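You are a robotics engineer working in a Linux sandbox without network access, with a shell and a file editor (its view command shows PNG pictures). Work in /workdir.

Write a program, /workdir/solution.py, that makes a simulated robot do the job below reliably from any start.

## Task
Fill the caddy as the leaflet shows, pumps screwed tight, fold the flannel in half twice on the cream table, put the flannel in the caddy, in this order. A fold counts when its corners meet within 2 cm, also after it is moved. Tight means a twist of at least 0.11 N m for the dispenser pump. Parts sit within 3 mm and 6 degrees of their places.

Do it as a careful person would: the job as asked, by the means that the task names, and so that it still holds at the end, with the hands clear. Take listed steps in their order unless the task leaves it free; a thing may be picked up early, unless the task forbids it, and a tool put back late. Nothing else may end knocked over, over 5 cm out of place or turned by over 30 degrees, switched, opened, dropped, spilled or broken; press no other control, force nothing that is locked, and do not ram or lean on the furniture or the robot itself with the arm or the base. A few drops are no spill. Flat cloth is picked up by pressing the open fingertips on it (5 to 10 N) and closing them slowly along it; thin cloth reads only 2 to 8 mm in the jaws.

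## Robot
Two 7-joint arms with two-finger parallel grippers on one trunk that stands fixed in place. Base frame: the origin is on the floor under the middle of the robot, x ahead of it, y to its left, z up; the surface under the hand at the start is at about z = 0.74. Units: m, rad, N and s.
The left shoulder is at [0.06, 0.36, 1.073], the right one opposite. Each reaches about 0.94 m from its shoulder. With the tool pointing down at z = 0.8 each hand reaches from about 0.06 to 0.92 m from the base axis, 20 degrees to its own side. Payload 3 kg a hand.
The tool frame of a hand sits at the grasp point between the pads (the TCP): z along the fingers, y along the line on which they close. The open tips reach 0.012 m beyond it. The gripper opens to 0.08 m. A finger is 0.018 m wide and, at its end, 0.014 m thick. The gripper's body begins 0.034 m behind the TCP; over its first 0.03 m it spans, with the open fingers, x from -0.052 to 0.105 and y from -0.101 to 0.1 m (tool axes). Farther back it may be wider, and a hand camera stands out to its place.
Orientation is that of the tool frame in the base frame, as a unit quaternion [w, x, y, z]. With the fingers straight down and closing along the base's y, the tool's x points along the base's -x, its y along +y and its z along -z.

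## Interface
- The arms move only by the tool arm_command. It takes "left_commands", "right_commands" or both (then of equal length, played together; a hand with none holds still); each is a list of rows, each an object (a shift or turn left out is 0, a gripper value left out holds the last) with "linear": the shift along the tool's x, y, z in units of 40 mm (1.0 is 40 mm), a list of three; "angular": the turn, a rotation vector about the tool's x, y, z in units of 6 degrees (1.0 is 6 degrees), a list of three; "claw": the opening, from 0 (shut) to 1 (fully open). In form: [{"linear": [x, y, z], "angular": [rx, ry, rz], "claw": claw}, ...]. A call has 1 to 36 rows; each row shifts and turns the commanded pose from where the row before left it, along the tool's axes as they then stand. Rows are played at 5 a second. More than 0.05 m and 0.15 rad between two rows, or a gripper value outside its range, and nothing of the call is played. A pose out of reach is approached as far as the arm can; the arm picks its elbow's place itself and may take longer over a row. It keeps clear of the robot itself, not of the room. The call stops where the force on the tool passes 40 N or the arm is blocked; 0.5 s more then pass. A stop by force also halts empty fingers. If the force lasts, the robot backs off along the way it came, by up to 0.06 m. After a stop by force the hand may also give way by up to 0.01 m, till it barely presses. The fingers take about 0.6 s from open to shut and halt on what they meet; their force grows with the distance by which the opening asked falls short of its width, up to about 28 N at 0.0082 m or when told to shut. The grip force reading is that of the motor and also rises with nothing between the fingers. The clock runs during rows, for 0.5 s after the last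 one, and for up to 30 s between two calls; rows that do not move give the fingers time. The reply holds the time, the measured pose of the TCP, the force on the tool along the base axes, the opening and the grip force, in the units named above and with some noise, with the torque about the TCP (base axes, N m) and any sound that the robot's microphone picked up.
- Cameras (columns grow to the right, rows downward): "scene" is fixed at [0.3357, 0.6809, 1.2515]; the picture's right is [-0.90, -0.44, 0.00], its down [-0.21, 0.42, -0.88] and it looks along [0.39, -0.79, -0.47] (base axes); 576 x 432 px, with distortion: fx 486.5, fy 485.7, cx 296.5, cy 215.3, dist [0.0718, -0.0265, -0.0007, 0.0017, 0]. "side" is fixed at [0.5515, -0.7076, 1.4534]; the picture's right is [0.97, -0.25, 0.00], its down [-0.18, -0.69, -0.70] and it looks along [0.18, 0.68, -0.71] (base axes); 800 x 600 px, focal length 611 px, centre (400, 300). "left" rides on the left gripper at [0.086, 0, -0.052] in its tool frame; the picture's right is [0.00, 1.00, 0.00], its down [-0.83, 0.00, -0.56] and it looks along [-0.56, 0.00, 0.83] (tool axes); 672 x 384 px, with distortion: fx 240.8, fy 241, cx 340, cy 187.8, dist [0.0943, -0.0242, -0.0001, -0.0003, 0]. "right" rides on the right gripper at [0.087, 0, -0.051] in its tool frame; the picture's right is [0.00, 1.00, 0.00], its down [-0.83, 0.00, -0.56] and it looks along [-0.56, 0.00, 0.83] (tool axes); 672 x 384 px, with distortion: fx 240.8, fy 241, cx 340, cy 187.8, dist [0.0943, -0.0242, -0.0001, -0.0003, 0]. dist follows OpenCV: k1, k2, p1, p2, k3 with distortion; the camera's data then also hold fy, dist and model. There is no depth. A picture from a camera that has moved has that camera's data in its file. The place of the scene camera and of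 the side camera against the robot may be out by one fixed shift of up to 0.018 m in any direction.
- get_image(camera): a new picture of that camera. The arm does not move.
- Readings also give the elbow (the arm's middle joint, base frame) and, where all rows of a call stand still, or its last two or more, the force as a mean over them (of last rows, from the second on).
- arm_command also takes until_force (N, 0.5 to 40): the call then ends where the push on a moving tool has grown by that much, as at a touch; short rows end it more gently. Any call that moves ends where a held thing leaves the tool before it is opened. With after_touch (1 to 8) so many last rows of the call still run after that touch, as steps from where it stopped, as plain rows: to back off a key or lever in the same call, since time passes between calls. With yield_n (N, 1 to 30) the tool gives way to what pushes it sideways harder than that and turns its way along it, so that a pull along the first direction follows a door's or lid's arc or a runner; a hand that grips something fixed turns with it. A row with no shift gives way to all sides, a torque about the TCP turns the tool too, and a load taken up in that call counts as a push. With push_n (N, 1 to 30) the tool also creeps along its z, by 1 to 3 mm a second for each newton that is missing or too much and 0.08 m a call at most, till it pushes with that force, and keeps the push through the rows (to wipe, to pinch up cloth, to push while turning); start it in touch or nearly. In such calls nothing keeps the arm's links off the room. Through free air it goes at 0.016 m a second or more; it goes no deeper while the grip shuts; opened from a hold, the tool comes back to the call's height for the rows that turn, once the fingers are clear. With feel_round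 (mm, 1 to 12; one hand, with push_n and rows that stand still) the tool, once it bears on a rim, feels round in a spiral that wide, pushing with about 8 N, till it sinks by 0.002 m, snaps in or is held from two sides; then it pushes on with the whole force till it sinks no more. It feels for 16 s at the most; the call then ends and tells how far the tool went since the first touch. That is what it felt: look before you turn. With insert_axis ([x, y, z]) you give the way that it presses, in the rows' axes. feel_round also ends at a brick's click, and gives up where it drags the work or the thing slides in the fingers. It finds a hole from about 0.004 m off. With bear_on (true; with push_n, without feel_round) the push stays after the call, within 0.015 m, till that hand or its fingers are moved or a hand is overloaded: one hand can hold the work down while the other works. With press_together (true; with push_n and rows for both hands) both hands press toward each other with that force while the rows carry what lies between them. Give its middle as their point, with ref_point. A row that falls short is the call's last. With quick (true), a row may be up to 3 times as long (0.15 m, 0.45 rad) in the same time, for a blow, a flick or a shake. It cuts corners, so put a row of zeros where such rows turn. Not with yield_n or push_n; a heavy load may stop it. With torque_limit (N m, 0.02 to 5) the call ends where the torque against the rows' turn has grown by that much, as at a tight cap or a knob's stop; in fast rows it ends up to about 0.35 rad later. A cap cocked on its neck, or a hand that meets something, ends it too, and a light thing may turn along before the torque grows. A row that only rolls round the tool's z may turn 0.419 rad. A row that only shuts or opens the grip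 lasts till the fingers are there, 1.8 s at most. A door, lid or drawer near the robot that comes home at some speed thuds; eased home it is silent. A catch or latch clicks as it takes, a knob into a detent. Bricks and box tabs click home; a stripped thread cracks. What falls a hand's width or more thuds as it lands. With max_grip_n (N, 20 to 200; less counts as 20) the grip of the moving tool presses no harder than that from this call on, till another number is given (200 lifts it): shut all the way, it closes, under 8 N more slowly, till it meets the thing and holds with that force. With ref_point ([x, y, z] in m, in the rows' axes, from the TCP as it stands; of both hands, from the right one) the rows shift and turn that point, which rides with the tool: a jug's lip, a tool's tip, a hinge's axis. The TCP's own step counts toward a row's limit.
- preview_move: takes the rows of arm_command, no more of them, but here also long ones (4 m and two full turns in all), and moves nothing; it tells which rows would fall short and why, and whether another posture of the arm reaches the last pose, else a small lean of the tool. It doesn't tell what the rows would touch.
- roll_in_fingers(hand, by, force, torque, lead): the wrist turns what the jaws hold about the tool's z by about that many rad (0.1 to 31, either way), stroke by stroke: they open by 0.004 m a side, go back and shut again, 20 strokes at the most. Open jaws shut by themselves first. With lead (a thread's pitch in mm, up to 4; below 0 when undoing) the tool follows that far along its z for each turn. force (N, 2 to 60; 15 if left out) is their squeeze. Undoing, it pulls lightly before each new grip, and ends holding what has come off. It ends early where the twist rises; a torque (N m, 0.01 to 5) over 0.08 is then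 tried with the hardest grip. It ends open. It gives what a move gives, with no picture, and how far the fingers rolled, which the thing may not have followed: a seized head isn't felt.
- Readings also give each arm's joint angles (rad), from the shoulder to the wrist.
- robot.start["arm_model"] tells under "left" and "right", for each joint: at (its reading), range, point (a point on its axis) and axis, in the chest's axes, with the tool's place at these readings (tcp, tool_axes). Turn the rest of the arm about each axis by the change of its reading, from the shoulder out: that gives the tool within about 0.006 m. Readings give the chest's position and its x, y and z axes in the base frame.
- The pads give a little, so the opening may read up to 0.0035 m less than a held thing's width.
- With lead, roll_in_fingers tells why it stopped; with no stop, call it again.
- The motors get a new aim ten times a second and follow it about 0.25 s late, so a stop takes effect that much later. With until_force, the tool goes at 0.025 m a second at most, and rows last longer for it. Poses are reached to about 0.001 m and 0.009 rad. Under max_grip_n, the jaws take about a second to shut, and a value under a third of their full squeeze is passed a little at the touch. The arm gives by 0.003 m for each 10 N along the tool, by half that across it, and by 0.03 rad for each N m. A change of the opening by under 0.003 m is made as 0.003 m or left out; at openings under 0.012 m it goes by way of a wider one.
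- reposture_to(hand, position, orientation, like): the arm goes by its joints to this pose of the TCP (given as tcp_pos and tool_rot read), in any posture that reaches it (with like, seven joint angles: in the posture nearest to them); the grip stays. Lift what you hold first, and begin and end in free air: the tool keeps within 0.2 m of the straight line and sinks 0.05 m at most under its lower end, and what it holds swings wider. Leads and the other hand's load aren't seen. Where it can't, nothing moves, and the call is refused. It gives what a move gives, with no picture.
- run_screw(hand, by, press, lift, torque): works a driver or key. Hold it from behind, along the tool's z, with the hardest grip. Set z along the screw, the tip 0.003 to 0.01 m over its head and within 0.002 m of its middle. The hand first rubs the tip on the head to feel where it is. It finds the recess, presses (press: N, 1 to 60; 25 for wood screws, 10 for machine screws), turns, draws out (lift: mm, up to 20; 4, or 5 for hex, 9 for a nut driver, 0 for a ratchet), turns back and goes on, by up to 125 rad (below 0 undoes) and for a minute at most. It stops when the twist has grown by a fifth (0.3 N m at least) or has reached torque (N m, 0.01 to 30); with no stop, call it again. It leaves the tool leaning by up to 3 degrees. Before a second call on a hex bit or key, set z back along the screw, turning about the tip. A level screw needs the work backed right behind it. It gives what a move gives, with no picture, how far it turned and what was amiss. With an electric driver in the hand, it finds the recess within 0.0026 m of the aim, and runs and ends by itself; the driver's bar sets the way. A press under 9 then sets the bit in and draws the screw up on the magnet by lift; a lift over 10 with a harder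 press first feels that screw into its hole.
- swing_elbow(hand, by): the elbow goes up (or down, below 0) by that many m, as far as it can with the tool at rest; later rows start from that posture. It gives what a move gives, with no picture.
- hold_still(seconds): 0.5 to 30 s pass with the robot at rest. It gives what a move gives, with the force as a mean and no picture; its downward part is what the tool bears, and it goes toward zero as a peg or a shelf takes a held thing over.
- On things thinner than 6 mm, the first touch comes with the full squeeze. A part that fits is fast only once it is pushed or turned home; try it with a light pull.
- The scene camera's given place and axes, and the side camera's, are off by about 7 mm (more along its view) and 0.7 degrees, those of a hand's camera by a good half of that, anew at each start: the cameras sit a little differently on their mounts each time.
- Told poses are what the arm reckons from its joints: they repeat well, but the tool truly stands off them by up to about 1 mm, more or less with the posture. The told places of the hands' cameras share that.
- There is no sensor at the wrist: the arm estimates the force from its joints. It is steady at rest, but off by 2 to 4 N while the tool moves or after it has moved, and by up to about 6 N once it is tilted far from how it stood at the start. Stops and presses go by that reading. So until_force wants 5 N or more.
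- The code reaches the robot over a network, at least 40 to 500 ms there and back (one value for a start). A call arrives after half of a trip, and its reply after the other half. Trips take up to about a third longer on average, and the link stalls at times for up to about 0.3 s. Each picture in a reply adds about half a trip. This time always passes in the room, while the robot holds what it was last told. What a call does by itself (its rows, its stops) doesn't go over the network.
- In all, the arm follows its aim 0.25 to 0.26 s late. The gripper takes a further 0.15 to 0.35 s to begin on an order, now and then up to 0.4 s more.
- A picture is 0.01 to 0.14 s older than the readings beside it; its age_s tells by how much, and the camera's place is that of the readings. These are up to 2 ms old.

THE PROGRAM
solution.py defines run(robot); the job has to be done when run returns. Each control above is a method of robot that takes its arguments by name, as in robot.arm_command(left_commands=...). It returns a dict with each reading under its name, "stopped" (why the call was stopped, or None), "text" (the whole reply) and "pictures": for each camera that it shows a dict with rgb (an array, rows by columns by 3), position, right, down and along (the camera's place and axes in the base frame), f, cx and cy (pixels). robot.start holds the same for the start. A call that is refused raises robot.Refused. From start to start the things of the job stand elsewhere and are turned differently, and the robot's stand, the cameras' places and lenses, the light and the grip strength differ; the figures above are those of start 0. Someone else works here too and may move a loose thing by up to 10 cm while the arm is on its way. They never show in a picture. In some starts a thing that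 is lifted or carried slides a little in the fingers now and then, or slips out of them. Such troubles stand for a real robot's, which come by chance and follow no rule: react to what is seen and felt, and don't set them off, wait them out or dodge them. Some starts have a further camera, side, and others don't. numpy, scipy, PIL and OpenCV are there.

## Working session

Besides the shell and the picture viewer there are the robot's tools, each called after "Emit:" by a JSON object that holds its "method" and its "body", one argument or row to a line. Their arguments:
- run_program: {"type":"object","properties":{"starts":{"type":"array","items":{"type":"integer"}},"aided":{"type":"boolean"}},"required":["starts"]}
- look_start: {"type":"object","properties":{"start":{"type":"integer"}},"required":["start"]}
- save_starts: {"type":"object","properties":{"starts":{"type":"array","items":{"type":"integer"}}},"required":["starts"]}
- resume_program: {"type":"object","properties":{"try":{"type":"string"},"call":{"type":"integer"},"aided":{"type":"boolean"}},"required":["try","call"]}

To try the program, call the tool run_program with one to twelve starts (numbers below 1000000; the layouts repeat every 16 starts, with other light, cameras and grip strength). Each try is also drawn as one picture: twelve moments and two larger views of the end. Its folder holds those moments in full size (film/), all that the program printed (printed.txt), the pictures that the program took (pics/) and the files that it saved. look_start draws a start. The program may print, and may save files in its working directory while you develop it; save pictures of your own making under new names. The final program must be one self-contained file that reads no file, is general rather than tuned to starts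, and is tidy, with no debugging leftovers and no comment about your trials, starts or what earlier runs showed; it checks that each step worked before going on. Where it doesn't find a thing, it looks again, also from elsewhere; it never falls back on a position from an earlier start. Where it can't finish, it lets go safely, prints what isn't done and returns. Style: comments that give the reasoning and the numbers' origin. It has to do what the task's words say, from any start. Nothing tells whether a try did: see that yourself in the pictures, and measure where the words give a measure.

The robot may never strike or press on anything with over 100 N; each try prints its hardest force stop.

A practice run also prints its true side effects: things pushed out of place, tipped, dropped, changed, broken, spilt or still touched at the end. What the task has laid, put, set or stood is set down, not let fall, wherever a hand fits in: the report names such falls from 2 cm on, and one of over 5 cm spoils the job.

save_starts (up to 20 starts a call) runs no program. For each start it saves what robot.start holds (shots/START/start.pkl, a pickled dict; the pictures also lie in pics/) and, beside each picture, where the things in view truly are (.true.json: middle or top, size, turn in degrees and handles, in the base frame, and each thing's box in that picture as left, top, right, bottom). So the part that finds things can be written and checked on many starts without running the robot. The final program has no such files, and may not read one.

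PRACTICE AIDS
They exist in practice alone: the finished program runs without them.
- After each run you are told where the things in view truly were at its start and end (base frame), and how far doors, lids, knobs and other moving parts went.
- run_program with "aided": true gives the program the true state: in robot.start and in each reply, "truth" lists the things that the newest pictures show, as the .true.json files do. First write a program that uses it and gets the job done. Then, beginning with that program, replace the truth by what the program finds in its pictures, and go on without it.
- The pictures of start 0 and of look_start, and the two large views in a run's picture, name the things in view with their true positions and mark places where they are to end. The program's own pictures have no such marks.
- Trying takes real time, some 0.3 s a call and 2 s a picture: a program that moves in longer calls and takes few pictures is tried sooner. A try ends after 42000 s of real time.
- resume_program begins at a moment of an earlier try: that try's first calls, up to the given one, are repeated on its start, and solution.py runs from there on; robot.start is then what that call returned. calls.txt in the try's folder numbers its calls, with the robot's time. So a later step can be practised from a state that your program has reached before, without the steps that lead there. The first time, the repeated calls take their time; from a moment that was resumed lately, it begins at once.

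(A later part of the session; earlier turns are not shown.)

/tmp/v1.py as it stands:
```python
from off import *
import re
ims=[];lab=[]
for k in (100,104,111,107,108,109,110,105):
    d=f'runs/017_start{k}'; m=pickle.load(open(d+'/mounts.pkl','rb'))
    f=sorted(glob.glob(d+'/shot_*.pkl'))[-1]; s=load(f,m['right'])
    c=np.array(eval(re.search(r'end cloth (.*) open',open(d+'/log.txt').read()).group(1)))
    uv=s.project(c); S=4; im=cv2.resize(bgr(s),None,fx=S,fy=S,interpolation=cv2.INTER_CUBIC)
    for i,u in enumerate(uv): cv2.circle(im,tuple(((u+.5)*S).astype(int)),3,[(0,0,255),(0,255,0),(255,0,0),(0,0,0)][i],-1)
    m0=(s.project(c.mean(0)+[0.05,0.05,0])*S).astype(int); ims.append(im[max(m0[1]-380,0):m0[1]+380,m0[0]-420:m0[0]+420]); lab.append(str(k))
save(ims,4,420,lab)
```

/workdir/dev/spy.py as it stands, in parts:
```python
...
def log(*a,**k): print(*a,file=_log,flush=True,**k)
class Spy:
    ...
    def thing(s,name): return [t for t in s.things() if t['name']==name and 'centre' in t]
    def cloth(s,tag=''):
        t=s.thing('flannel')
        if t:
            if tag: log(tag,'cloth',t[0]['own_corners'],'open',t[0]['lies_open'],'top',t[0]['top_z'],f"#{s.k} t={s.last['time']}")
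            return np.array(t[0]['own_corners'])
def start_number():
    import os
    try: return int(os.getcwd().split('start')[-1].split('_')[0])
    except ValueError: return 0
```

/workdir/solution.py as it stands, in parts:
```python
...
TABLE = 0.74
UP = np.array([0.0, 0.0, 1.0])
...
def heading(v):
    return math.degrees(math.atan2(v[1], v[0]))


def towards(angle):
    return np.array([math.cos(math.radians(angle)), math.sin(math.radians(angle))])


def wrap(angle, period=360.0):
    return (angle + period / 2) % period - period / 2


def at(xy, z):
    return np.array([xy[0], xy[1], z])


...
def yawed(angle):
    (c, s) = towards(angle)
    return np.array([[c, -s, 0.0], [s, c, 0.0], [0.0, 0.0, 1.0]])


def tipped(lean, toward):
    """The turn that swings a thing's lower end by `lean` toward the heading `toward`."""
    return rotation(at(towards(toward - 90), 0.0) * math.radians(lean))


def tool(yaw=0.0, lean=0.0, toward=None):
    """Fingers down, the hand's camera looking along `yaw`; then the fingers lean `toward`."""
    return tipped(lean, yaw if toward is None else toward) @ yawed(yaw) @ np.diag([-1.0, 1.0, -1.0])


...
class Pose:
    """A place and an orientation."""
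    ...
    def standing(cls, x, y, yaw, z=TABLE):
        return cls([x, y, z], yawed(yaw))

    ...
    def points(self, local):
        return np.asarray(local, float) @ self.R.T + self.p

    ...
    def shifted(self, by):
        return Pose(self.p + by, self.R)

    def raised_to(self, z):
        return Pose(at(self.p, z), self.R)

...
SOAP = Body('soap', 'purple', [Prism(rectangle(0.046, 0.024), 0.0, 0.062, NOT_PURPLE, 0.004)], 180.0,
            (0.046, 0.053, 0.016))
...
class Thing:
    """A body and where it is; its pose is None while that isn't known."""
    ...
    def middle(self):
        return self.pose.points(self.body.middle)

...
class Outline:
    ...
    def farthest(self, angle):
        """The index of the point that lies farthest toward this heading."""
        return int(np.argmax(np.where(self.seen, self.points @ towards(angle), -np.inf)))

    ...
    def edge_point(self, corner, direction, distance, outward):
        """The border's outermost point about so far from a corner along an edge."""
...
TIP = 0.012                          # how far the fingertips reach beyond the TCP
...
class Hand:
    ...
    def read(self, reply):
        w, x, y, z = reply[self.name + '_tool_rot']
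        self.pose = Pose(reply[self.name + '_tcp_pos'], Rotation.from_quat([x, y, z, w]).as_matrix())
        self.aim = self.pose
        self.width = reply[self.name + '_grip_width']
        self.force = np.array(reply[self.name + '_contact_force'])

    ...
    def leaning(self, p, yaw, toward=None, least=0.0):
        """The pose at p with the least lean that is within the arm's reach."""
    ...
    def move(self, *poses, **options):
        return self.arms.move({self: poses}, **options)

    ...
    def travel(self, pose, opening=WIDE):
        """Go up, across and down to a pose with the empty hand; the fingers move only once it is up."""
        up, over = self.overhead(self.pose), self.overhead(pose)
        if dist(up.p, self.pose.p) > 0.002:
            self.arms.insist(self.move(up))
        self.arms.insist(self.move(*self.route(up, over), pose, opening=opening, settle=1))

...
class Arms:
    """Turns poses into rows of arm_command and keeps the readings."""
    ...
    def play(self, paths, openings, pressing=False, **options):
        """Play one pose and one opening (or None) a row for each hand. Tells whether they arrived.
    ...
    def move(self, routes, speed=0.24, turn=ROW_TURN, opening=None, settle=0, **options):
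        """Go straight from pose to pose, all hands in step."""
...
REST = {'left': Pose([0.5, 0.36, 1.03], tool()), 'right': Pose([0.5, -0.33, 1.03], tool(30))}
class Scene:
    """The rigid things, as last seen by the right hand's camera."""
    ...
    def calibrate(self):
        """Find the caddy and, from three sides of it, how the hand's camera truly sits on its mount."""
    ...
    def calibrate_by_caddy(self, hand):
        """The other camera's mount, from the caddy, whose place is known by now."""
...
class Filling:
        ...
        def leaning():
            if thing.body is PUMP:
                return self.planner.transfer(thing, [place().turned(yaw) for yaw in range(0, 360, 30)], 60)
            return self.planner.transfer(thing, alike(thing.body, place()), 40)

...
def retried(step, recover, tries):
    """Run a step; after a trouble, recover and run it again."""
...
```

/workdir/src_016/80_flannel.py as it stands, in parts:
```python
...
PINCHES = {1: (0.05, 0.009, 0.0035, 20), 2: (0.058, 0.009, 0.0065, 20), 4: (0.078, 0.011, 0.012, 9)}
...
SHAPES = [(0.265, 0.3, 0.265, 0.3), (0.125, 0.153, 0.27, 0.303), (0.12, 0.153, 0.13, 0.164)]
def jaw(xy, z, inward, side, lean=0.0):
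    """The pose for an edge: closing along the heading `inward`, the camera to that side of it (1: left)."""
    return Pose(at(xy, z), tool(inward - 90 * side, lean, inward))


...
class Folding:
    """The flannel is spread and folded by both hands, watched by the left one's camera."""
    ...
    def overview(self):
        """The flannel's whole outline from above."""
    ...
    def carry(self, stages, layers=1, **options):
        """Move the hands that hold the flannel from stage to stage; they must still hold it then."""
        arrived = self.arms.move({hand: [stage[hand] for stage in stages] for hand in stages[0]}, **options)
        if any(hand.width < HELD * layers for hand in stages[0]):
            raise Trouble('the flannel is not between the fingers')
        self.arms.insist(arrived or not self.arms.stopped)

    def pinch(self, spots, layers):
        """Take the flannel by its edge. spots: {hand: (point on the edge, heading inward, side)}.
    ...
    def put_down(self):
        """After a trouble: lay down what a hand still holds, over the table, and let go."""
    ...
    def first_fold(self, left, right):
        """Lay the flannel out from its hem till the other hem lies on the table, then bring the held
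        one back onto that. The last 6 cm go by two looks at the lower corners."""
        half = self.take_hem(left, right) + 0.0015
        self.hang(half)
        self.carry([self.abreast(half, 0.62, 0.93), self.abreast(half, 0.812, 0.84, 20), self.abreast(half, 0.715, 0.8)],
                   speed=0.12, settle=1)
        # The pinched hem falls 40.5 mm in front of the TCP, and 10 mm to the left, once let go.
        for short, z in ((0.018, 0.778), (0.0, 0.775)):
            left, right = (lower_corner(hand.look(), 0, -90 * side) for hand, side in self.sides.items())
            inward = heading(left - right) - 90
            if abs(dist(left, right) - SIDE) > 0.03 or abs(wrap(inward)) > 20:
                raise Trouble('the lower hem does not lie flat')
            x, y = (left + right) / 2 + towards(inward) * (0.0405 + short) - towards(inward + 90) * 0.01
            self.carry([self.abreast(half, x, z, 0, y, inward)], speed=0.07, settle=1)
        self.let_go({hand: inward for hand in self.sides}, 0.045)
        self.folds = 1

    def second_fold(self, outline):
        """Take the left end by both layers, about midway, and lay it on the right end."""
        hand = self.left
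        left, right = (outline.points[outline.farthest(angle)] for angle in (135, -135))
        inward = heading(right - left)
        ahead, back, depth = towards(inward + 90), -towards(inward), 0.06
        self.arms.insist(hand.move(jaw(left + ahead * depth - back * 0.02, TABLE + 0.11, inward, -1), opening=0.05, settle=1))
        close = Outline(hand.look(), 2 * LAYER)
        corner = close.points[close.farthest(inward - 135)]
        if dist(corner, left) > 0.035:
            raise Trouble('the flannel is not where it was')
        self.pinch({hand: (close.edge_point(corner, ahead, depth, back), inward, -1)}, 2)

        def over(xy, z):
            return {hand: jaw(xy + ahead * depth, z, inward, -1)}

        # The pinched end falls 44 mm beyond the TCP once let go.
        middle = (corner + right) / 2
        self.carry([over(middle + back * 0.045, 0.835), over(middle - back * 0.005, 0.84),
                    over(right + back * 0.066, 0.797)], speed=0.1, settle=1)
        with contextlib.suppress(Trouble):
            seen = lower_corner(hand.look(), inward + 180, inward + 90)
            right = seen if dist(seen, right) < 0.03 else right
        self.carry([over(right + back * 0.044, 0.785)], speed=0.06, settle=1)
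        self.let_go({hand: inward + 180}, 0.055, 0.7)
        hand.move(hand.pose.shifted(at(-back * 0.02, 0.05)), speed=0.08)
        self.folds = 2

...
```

```bash
cd /workdir; ./py /tmp/v1.py; cat dev/e10.py
```

```text
BATCH=10
STARTS=[0,4,5,16,20,21,32,36,37,48,52,53]
YC=0.135
def look(h,tag): S.tag=tag; return h.look()
def park(h): return Pose([0.5,-0.3,1.03],tool(30)) if h.name=='right' else Pose([0.5,0.36,1.03],tool(0))
def overview(A,tag,y=YC,height=LAYER):
    L,R=A.hands
    A.move({L:[L.pose.raised_to(max(L.pose.p[2],0.87)),Pose([0.66,y,1.02],tool(0))],R:[R.pose.raised_to(max(R.pose.p[2],0.9)),park(R)]},opening=WIDE,settle=1)
    o=Outline(look(L,tag),height); S.cloth(tag); return o
def calibrate(A):
    L,R=A.hands
    A.move({L:[park(L)],R:[viewpoint(np.array([0.75,-0.28,0.74]),0,15,0.38)]},settle=1); shots=[look(R,'s0')]
    c,q=spot_caddy(shots[0],np.zeros(shots[0].size,bool))
    for y in (70,0,-70): R.move(viewpoint(at(c.xy,0.755),y,30,0.28),settle=1); shots.append(R.look())
    c,q=align(CADDY,c,shots,mount=R.mount,reaches=(12,8,5,3,2.5,2.5)); log('cal',c.p,c.yaw,q,R.mount)
    R.move(Pose([0.45,-0.5,1.05],tool(0))); shots=[]
    for r in (45,0,-45): L.move(viewpoint(at(c.xy,0.755),-50,50,0.44,r),settle=1); shots.append(L.look())
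    _,q=align(CADDY,c,shots,ways=(),mount=L.mount,reaches=(9,6,4,2.5,2.5)); log('cal',q,L.mount)
    pickle.dump({'left':L.mount,'right':R.mount},open('mounts.pkl','wb')); return c
def jaw(xy,z,inward,side,lean=0): return Pose(at(xy,z),tool(inward-90*side,lean,inward))
def edge_pinch(A,spots,op,anchor,layers,delta,gap=0.009,tag=None,cap=20):
    sink=0.002+0.001*layers; end=0.0045*layers; n=math.ceil((op-end)/0.006)
    def stance(p,a,side,w):
        lean=min(math.asin(delta/(w+0.014)),math.radians(cap)); s,c=math.sin(lean),math.cos(lean)
        along=op-gap-(1-anchor)*(op-w)/2-c*w/2-TIP*s
        return jaw(p+towards(a)*along,TABLE+s*(w/2+0.014)+TIP*c-sink,a,side,math.degrees(lean))
    ws=np.linspace(op,end,n+1); paths={h:[stance(*spot,w) for w in ws] for h,spot in spots.items()}
    A.move({h:[p[0].shifted([0,0,0.05]),p[0].shifted([0,0,0.012])] for h,p in paths.items()},opening=op,settle=1)
    A.move({h:[p[0]] for h,p in paths.items()},speed=0.04,settle=1,pressing=True); f=[(float(h.force[2]),round(1000*float(h.pose.p[2]-paths[h][0].p[2]-sink),1)) for h in spots]
    if tag:
        for h in spots: look(h,tag+'d'+h.name[0])
    paths={h:[p[0].shifted([0,0,0.0002])]+p[1:] for h,p in paths.items()}
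    ok=A.play(paths,list(ws[1:])+[0.0],pressing=True)
    if not ok: A.grip(list(spots),0)
    else: A.play({h:[h.aim]*2 for h in spots},[None]*2,pressing=True)
    f2=[float(h.force[2]) for h in spots]; w=[h.width for h in spots]
    if tag:
        for h in spots: look(h,tag+'s'+h.name[0])
    A.move({h:[h.aim.shifted([0,0,0.025])] for h in spots},speed=0.08)
    log('pinch',layers,op,anchor,delta,'F',f,f2,'w',w,[h.width for h in spots])
    return all(h.width>0.0015*layers for h in spots)
def release(A,inward,op,anchor=1,n=4):
    A.play({h:[h.aim.shifted(at(-towards(a)*anchor*op/2*k/n,0.0003*k)) for k in list(range(1,n+1))+[n,n]] for h,a in inward.items()},[0.006+op*k/n for k in range(1,n+1)]+[None]*2)
def bring(A,o):
    L=A.left; k,ang,inw=min(o.tips(),key=lambda t:t[1]+400*o.points[t[0]][0]); tip=o.points[k]; g=tip+towards(inw)*0.023; yaw=heading(o.middle-tip)+T['byaw']; log('tip',tip,ang,inw,yaw)
    d=Pose(at(g,0.7535),tool(yaw))
    L.move(d.raised_to(0.83),d.raised_to(0.768),opening=0.04,settle=1)
    L.move(d,speed=0.04,settle=1,pressing=True)
    if not A.play({L:[d.shifted([0,0,0.0003*(i%2)]) for i in range(8)]},[0.04*(1-i/6) for i in range(1,7)]+[None]*2,pressing=True): L.grip(0)
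    log('bring w',L.width)
    L.move(*[Pose([x,y,0.765],tool(a)) for x,y,a in((tip[0]-0.022,tip[1]-0.005,-30),(0.645,0.33,30),(0.645,YC+0.09,80),(0.66,YC-0.11,100))],speed=0.15)
    L.grip(0.06)
def hem(o):
    best=None
    for (i,ai,_),(j,aj,_) in itertools.permutations(o.tips(),2):
        l,r=o.points[i],o.points[j]; a=wrap(heading(l-r)-90)
        if 0.225<dist(l,r)<0.295 and abs(a)<40 and (o.middle-l)@towards(a)>0:
            s=o.bow(i,j)+abs(dist(l,r)-SIDE)*0.3
            if best is None or s<best[0]: best=(s,l,r)
    log('hem',best); return best
def take(A,l,r,tag,clean):
    L,R=A.hands
    for attempt in range(3):
        a=heading(l-r)-90; v=unit(l-r); ins=0.022
        A.move({L:[jaw(l-v*ins+towards(a)*0.02,0.84,a,1)],R:[jaw(r+v*ins+towards(a)*0.02,0.84,a,-1)]},opening=0.05,settle=1)
        (l,fl),(r,fr)=[Outline(look(h,tag+'h'+h.name[0])).corner(a+s*135) for h,s in((L,1),(R,-1))]; c=S.cloth(tag); log('corners',l,r,fl,fr)
        a=heading(l-r)-90; v=unit(l-r); ins=float(np.clip((dist(l,r)-0.222)/2,0.008,T['inset']))
        if edge_pinch(A,{L:(l-v*ins,a,1),R:(r+v*ins,a,-1)},T['op'],T['anchor'],1,T['delta'],tag=tag+str(attempt) if clean else None):
            look(L,tag+'pl'); look(R,tag+'pr'); return dist(l,r)/2-ins,ins
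        A.move({h:[h.pose.raised_to(0.772)] for h in A.hands},speed=0.1); release(A,{h:a for h in A.hands},0.04); A.move({h:[h.pose.raised_to(0.84)] for h in A.hands})
    raise Trouble('no pinch')
def pair(A,x,z,half,lean=0,y=YC,a=0):
    out={}
    for h,s in((A.left,1),(A.right,-1)):
        p=at(np.array([x,y])+towards(a+90)*s*half,z); q=Pose(p,tool(a-90*s,lean,a))
        out[h]=q if h.stretch(q)<0.695 else h.leaning(p,a-90*s,least=lean)
    return out
def go2(A,*stages,**kw): return A.move({h:[s[h] for s in stages] for h in A.hands},**kw)
def spread(A,l,r,tag):
    half,ins=take(A,l,r,tag,False); half=max(half+0.003,0.111)
    go2(A,{h:h.pose.raised_to(0.88) for h in A.hands},pair(A,0.62,1.04,half),speed=0.15)
    if True: go2(A,pair(A,0.52,1.04,half),pair(A,0.52,0.97,half),speed=0.15,settle=2); S.cloth('hang'); go2(A,pair(A,0.62,0.93,half),pair(A,0.80,0.80,half,25),pair(A,0.84,0.785,half,30),speed=0.13)
    else: go2(A,pair(A,0.57,1.035,half),speed=0.1,settle=3); S.cloth('hang'); go2(A,pair(A,0.60,0.99,half),pair(A,0.80,0.80,half,25),pair(A,0.84,0.785,half,30),speed=0.13)
    S.cloth('laid'); A.grip(A.hands,0.05)
def fl_(shot,a,b,default):
    try: return folded_length(shot,a,b)
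    except Exception as e: log('folded_length failed',e); return default
def fold1(A,l,r):
    L,R=A.hands; half,ins=take(A,l,r,'b',True); half+=T['taut']; x0=0.615
    go2(A,{h:h.pose.raised_to(0.86) for h in A.hands},pair(A,0.64,1.04,half),pair(A,0.52,1.04,half),pair(A,0.52,0.97,half),speed=0.15,settle=2); S.cloth('hang2')
    go2(A,pair(A,0.62,0.93,half),pair(A,T['xl'],0.84,half,20),pair(A,x0+0.10,0.80,half),speed=0.12,settle=1)
    z=T['z1']; off=0.0405; m=[(np.array([x0,YC+0.138]),0),(np.array([x0,YC-0.138]),0)]
    for tag,zz,more in(('half',z+0.003,0.018),('near',z,0.0),('placed',None,None)):
        m=[fl_(look(h,tag+h.name[0]),0,-90*s,m0) for h,s,m0 in((L,1,m[0]),(R,-1,m[1]))]; S.cloth(tag); log('meas',m,'tcp',L.pose.p,R.pose.p)
        if zz is None: break
        (l,_),(r,_)=m; a=heading(l-r)-90; c=(l+r)/2+towards(a)*(off+more)-towards(a+90)*T['shift']
        go2(A,pair(A,c[0],zz,half,0,c[1],a),speed=0.07,settle=1)
    release(A,{h:a for h in A.hands},0.045); S.cloth('opened')
def fold2(A,o):
    L=A.left; d=T['d2']; l,r=o.points[o.farthest(135)],o.points[o.farthest(-135)]; a=heading(r-l); u=towards(a+90); v=-towards(a)
    for attempt in range(3):
        L.move(jaw(l+u*d-v*0.02,0.85,a,-1),opening=0.05,settle=1); o=Outline(look(L,'chl'),0.012); l=o.points[o.farthest(a+180+45)]
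        near=o.points[np.abs((o.points-l)@u-d)<0.012]; p=l+u*d+v*((near-l)@v).max(); log('end',l,p)
        ok=edge_pinch(A,{L:(p,a,-1)},T['op2'],T['anchor2'],2,T['delta2'],tag='c%d'%attempt); look(L,'cpl'); S.cloth('lift2')
        if ok: break
        L.grip(0.05)
    else: raise Trouble('no pinch 2')
    z=T['z2']; e=r+u*d+v*T['off2']; mid=(l+r)/2+u*d
    L.move(jaw(mid+v*0.045,0.835,a,-1),jaw(mid-v*0.005,0.84,a,-1),jaw(e+v*0.022,z+0.012,a,-1),speed=0.1,settle=1)
    c,n=fl_(look(L,'arc2'),a+180,a+90,(r,0)); S.cloth('arc2'); log('meas',c,n,L.pose.p)
    L.move(jaw(c+u*d+v*T['off2'],z,a,-1),speed=0.06,settle=1)
    c,n=fl_(look(L,'placed2'),a+180,a+90,(c,0)); S.cloth('placed2'); log('meas',c,n,L.pose.p)
    release(A,{L:a+180},0.055,0.7); S.cloth('opened2'); look(L,'opened2')
    L.move(L.pose.shifted(at(-v*0.02,0.05)),speed=0.08)
def carry(A,o,cad):
    L,R=A.hands; (c,_,yaw)=cv2.minAreaRect(o.points.astype(np.float32)*1000); c=np.array(c)/1000; yaw=wrap(yaw,90); mode=T['mode']; op=T['op3']; gap=0.011
    a={'right':yaw+90,'near':yaw}[mode]; side={'right':1,'near':-1}[mode]; y0=a-90*side
    u=towards(a); w=towards(y0); corner=o.points[o.farthest(yaw-135)]
    A.move({L:[park(L)],R:[jaw(corner+w*T['d3']+u*0.03,0.85,a,side)]},opening=WIDE,settle=1); o2=Outline(look(R,'dhr'),0.022)
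    corner=corner if T['far'] else o2.points[o2.farthest(yaw-135)]
    near=o2.points[o2.seen&(np.abs((o2.points-corner)@w-T['d3'])<0.02)]; p=corner+w*T['d3']+u*((near-corner)@u).min(); log('edge',corner,p)
    edge_pinch(A,{R:(p,a,side)},op,1,4,T['delta3'],gap=gap,tag='d',cap=T['cap']); 
    look(R,'dpr'); S.cloth('lift3'); y1=cad.yaw+180; aim=y1+90*side; e=towards(aim); turn=y1-y0
    g=p+u*(op-gap-0.007); rel=yawed(turn)[:2,:2]@(g-c)
    tray=cad.points([TRAY_X,0,0])[:2]+e*0.004; end=tray+rel; far=end+e*T['reach']; log('lay',turn,end)
    R.move(R.leaning(at(g+u*0.03,0.83),y0),R.leaning(at(g+u*0.05,0.95),y0),speed=0.1); S.cloth('hang3'); look(R,'hang3'); log('w',R.width)
    R.move(R.leaning(at(far,0.95),y1),R.leaning(at(far,0.90),y1),speed=0.15,settle=3); S.cloth('carried'); log('w',R.width)
    z=T['z3']; fin=R.leaning(at(end,z),y1)
    R.move(R.leaning(at(far-e*0.005,0.862),y1),R.leaning(at(end+e*0.012,0.805),y1),fin.raised_to(0.795),fin,speed=0.07,settle=1,pressing=True); S.cloth('laid3'); look(R,'laid3'); log('w',R.width,R.force,R.pose.p)
    w0=R.width; n=8; W=T['open3']; c0=R.aim.R[:,1]*np.sign(R.aim.R[:2,1]@e); inner=R.aim.p+c0*w0/2+R.aim.R[:,2]*TIP; path=[]
    for tilt in range(T['tilt3'],-1,-2):
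        path=[]
        for k in list(range(0,n+1))+[n]:
            wk=w0+(W-w0)*k/n; Rk=tipped(tilt*k/n,aim+180)@R.aim.R; ck=Rk[:,1]*np.sign(Rk[:2,1]@e); path.append(Pose(inner-ck*wk/2-Rk[:,2]*TIP+[0,0,0.0002*(k==0)],Rk))
        if R.stretch(path[-1])<0.697: break
    log('tilt',tilt)
    A.play({R:path},[w0+(W-w0)*k/n for k in range(1,n+1)]+[None]*2,pressing=True); S.cloth('opened3'); look(R,'opened3'); log('F',R.force)
    R.move(R.aim.shifted([0,0,0.06]),speed=0.08); R.move(Pose(at(tray-[0.04,0],0.95),tool(0)),opening=WIDE,settle=1); look(R,'end'); return S.cloth('end')
def gaps(c): return np.round(sorted(np.linalg.norm((c[i]-c[j])[:2])*1000 for i in range(4) for j in range(i))).astype(int).tolist()
def run(robot):
    global S,T
    S=Spy(robot); A=Arms(S); t0=time.time(); k=STARTS.index(start_number())
    T=dict(byaw=6,op=0.05,anchor=[0.5,1][k%2],delta=0.0035,inset=0.025,taut=[0.003,0.0015][k//6],z1=0.775,shift=0.010,xl=0.812,
           d2=[0.045,0.06][(k//2)%2],op2=0.058,anchor2=1,delta2=0.0065,z2=0.785,off2=0.044,
           mode='near' if k%3 else 'right',op3=[0.078,0.07][k//6],d3=[0.05,0.03,0.05][k%3],delta3=0.012,cap=[9,13][(k//3)%2],z3=[0.774,0.79][k%2],tilt3=[14,0][k%2],open3=0.07,reach=0.09,far=0)
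    log(k,T)
    try:
        cad=calibrate(A)
        bring(A,overview(A,'heap',0.27,0.015)); o=overview(A,'brought')
        for n in range(3):
            _,l,r=hem(o); spread(A,l,r,f'a{n}'); o=overview(A,f'spread{n}')
            (l,fl),(r,fr)=o.corner(135),o.corner(-135); log('near',l,r,fl,fr,dist(l,r),o.area)
            if max(fl,fr)<0.005 and dist(l,r)>0.265: break
        print(n,end=' ')
        fold1(A,l,r); o=overview(A,'fold1',YC,0.012); print(gaps(S.cloth())[:2],end=' ')
        fold2(A,o); o=overview(A,'fold2',0.07,0.026); print(gaps(S.cloth())[-1],end=' ')
        if gaps(S.cloth())[-1]>60: raise Trouble('bad fold')
        c=carry(A,o,cad); print(gaps(c)[-1],end=' ')
    except Exception as e:
        log(traceback.format_exc()); print('EXC',str(e)[:80])
    print(round(time.time()-t0),S.last['time'])
```

View /workdir/v/a.png

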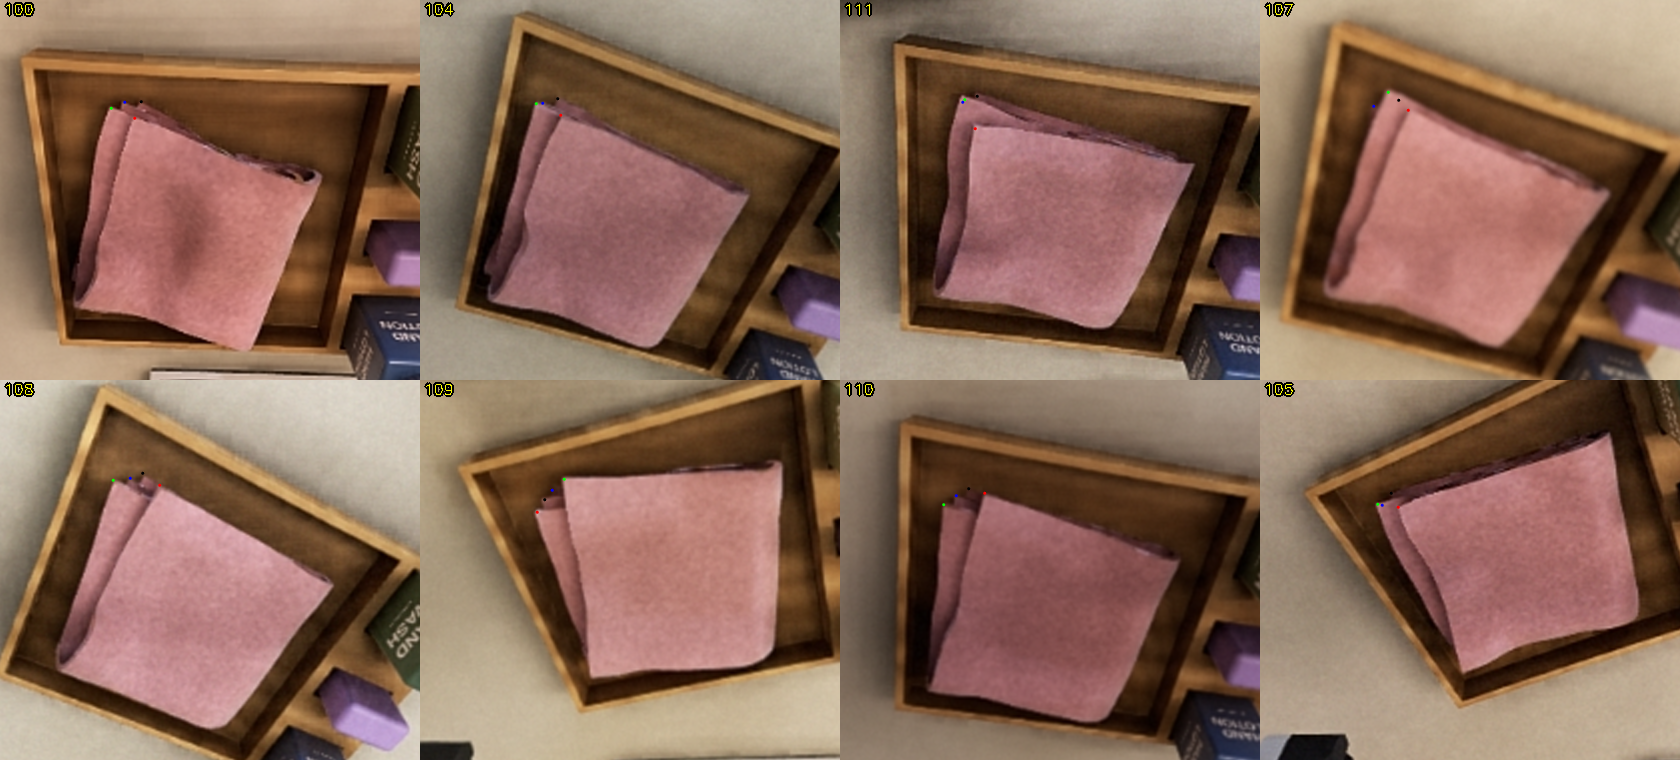

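```bash
cd /workdir; cp -r src src_017; grep -h "pinched 4" runs/017*/log.txt
python3 - <<'E'
import re
p='/workdir/src/80_flannel.py'; s=open(p).read()
s=s.replace("""        # The pinched hem falls 40.5 mm in front of the TCP, and 10 mm to the left, once let go.
""","""        # Once let go, the pinched hem falls 37 mm in front of the TCP. In the second fold this layer
        # will be the inner one, whose way round the bend is 24 mm shorter. Laid 13 mm to the right,
        # it then sticks out about equally at both its ends, instead of 24 mm at one.
""")
s=s.replace("(0.0405 + short) - towards(inward + 90) * 0.01\n","(0.037 + short) - towards(inward + 90) * 0.013\n")
s=s.replace("falls 44 mm beyond the TCP once let go.","falls 40 mm beyond the TCP once let go.").replace("back * 0.066","back * 0.062").replace("back * 0.044","back * 0.04")
open(p,'w').write(s)
E
cat > dev/e12.py <<'E'
# ---- carry trials on the table
STARTS=[0,4,5,16,20,21,32,36,37,48,52,53]
def gaps(c): return np.round(sorted(np.linalg.norm((c[i]-c[j])[:2])*1000 for i in range(4) for j in range(i))).astype(int).tolist()
def look(h,tag): S.tag=tag; return h.look()
ORDER=None
def state(F,tag):
    global ORDER
    S.tag=tag; o=F.overview(); c=S.cloth()
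    if ORDER is None: ORDER=[1,0,3,2] if c[0,2]<c[1,2] else [0,1,2,3]
    c=c[ORDER]; m=c[:,:2].mean(0)-o.middle; a=o.yaw+90*round((heading(m)+135-o.yaw)/90)
    q=(c[:,:2]-c[3,:2])@yawed(a)[:2,:2]*1000
    log('STATE',tag,np.round(q[:3]).astype(int).tolist(),'z',np.round((c[:3,2]-c[3,2])*1000).astype(int).tolist(),'gap',gaps(c)[-1],'yaw %.0f'%wrap(a),'sides',o.sides.round(3),o.middle.round(3),'t',S.last['time'])
    return o,wrap(a),gaps(c)[-1]
def release(A,R,final,tilt3,W=0.07):
    e=towards(final); w0=R.width; n=8; c0=R.aim.R[:,1]*np.sign(R.aim.R[:2,1]@e); inner=R.aim.p+c0*w0/2+R.aim.R[:,2]*TIP
    path=[]
    for k in list(range(0,n+1))+[n]:
        wk=w0+(W-w0)*k/n; Rk=tipped(tilt3*k/n,final+180)@R.aim.R; ck=Rk[:,1]*np.sign(Rk[:2,1]@e); path.append(Pose(inner-ck*wk/2-Rk[:,2]*TIP+[0,0,0.0002*(k==0)],Rk))
    A.play({R:path},[w0+(W-w0)*k/n for k in range(1,n+1)]+[None]*2,pressing=True)
def trial(A,F,o,yaw,tag,mode,d=0.07,op=0.078,z=0.768,tilt=14,reach=0.09):
    R=A.right; turn,side={'near':(0,-1),'right':(90,1),'diag':(45,-1)}[mode]; inward=yaw+turn; u=towards(inward)
    corner=o.points[o.farthest(yaw-135)]
    edge=corner+u*0.004 if mode=='diag' else o.edge_point(corner,towards(inward-90*side),d,-u)
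    PINCHES[4]=(op,0.011,0.012,9)
    R.travel(jaw(edge+u*0.03,TABLE+0.11,inward,side))
    F.pinch({R:(edge,inward,side)},4); look(R,tag+'p'); log('  pinched',R.width,S.thing('flannel')[0])
    grip=edge+u*(op-0.018); final=turn; away=towards(final); end=np.array([0.68,0.07])+(yawed(-yaw)@at(grip-o.middle,0))[:2]
    def over(xy,z,angle=final): return {R:R.leaning(at(xy,z),angle-90*side)}
    if mode=='diag': reach+=0.03
    up=0.04*(mode=='diag')
    F.carry([over(grip+u*0.03,0.83,inward),over(grip+u*0.05,0.95,inward)],4,speed=0.1)
    F.carry([over(end+away*reach,0.95),over(end+away*reach,0.9+up)],4,speed=0.15,settle=3); look(R,tag+'h'); log('  hanging',R.width,R.pose.p,S.thing('flannel')[0])
    F.carry([over(end+away*(reach-0.005),0.856+up),over(end+away*0.012,0.799),over(end,0.789),over(end,z)],4,speed=0.07,settle=1,pressing=True); look(R,tag+'l'); S.cloth('  laid')
    release(A,R,final,tilt); look(R,tag+'o'); S.cloth('  opened')
    R.move(R.aim.shifted(UP*0.06),speed=0.08)
def stroke(A,F,o,yaw,tag,z,shift):
    R=A.right; corner=o.points[o.farthest(yaw-135)]; p=corner+towards(yaw)*0.03+towards(yaw+90)*0.045
    pose=Pose(at(p,z+TIP),tool(yaw+90)); R.travel(pose.raised_to(0.8),0.0); R.move(pose,speed=0.04,settle=2,pressing=True); log('  pressed',R.force,R.pose.p[2]-TIP); look(R,tag+'p'); S.cloth('  pressed')
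    R.move(pose.shifted(at(towards(yaw-90)*shift,0)),speed=0.02,settle=2,pressing=True); look(R,tag+'l'); S.cloth('  stroked'); R.move(R.aim.shifted(UP*0.05),speed=0.08)
def jog(A,F,o,yaw,tag,shift):
    R=A.right; corner=o.points[o.farthest(yaw-135)]; p=corner+towards(yaw)*0.035+towards(yaw-90)*0.018
    pose=Pose(at(p,TABLE+0.002+TIP),tool(yaw+90)); R.travel(pose.raised_to(0.8),0.02); R.move(pose,speed=0.06,settle=1)
    R.move(pose.shifted(at(towards(yaw+90)*(0.009+shift),0)),speed=0.02,settle=2); look(R,tag+'l'); S.cloth('  jogged'); R.move(pose,pose.shifted(UP*0.05),speed=0.08)
VARIANTS={'n7lo':dict(mode='near'),'n7hi':dict(mode='near',z=0.784,tilt=0),'r7lo':dict(mode='right'),'diag':dict(mode='diag'),
          'n7drag':dict(mode='near',reach=0.125),'n7op':dict(mode='near',op=0.067)}
def run(robot):
    S_=globals()['S']=Spy(robot); A=Arms(S); sc=Scene(A.right); F=Folding(A,sc); t0=time.time(); k=STARTS.index(start_number())
    try:
        A.left.travel(REST['left']); sc.calibrate(); sc.calibrate_by_caddy(A.left); pickle.dump({'right':A.right.mount,'left':A.left.mount},open('mounts.pkl','wb'))
        sc.load=[Thing(SOAP,Pose.standing(0.7,-0.3,0))]
        SHAPES[2]=(0.12,0.165,0.13,0.175)
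        retried(F.fold,F.put_down,3)
        o,yaw,g=state(F,'fold'); out=[g]; names=list(VARIANTS); names=names[k%6:]+names[:k%6]
        if k>=6: names=names[:1]+names[:0:-1]
        for n,name in enumerate(names):
            if g>45: break
            try: trial(A,F,o,yaw,f't{n}',**VARIANTS[name])
            except Trouble as e: log('  !',name,e); F.put_down()
            o,yaw,g=state(F,f't{n}_{name}'); out.append(g)
        if g<45:
            stroke(A,F,o,yaw,'s',[0.764,0.76,0.756][k%3],0.012); o,yaw,g=state(F,'s%d'%(k%3))
            jog(A,F,o,yaw,'j',0.012); state(F,'jog')
        print(out)
    except Exception as e: log(traceback.format_exc()); print('EXC',str(e)[:80])
    print(round(time.time()-t0),S.last['time'])
E
cat src/[0-9]*.py dev/spy.py dev/e12.py > solution.py; ./py -c "import solution"
```

```text
  pinched 4 [0.0154] #231 t=644
  pinched 4 [0.0112] #298 t=841
  pinched 4 [0.0155] #209 t=553
  pinched 4 [0.0149] #207 t=591
  pinched 4 [0.0122] #221 t=598
  pinched 4 [0.0108] #299 t=778
  pinched 4 [0.0107] #194 t=584
  pinched 4 [0.013] #225 t=614
```

```bash
cd /workdir; python3 - <<'E'
p='/workdir/dev/e12.py'; s=open(p).read()
s=s.replace("""o.middle.round(3),'t',S.last['time'])
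""","""o.middle.round(3),'t',S.last['time'])
    F.left.move(REST['left'])
""")
open(p,'w').write(s)
E
cat src/[0-9]*.py dev/spy.py dev/e12.py > solution.py; ./py -c "import solution"; rm -f log.txt
```

```text
(no output)
```

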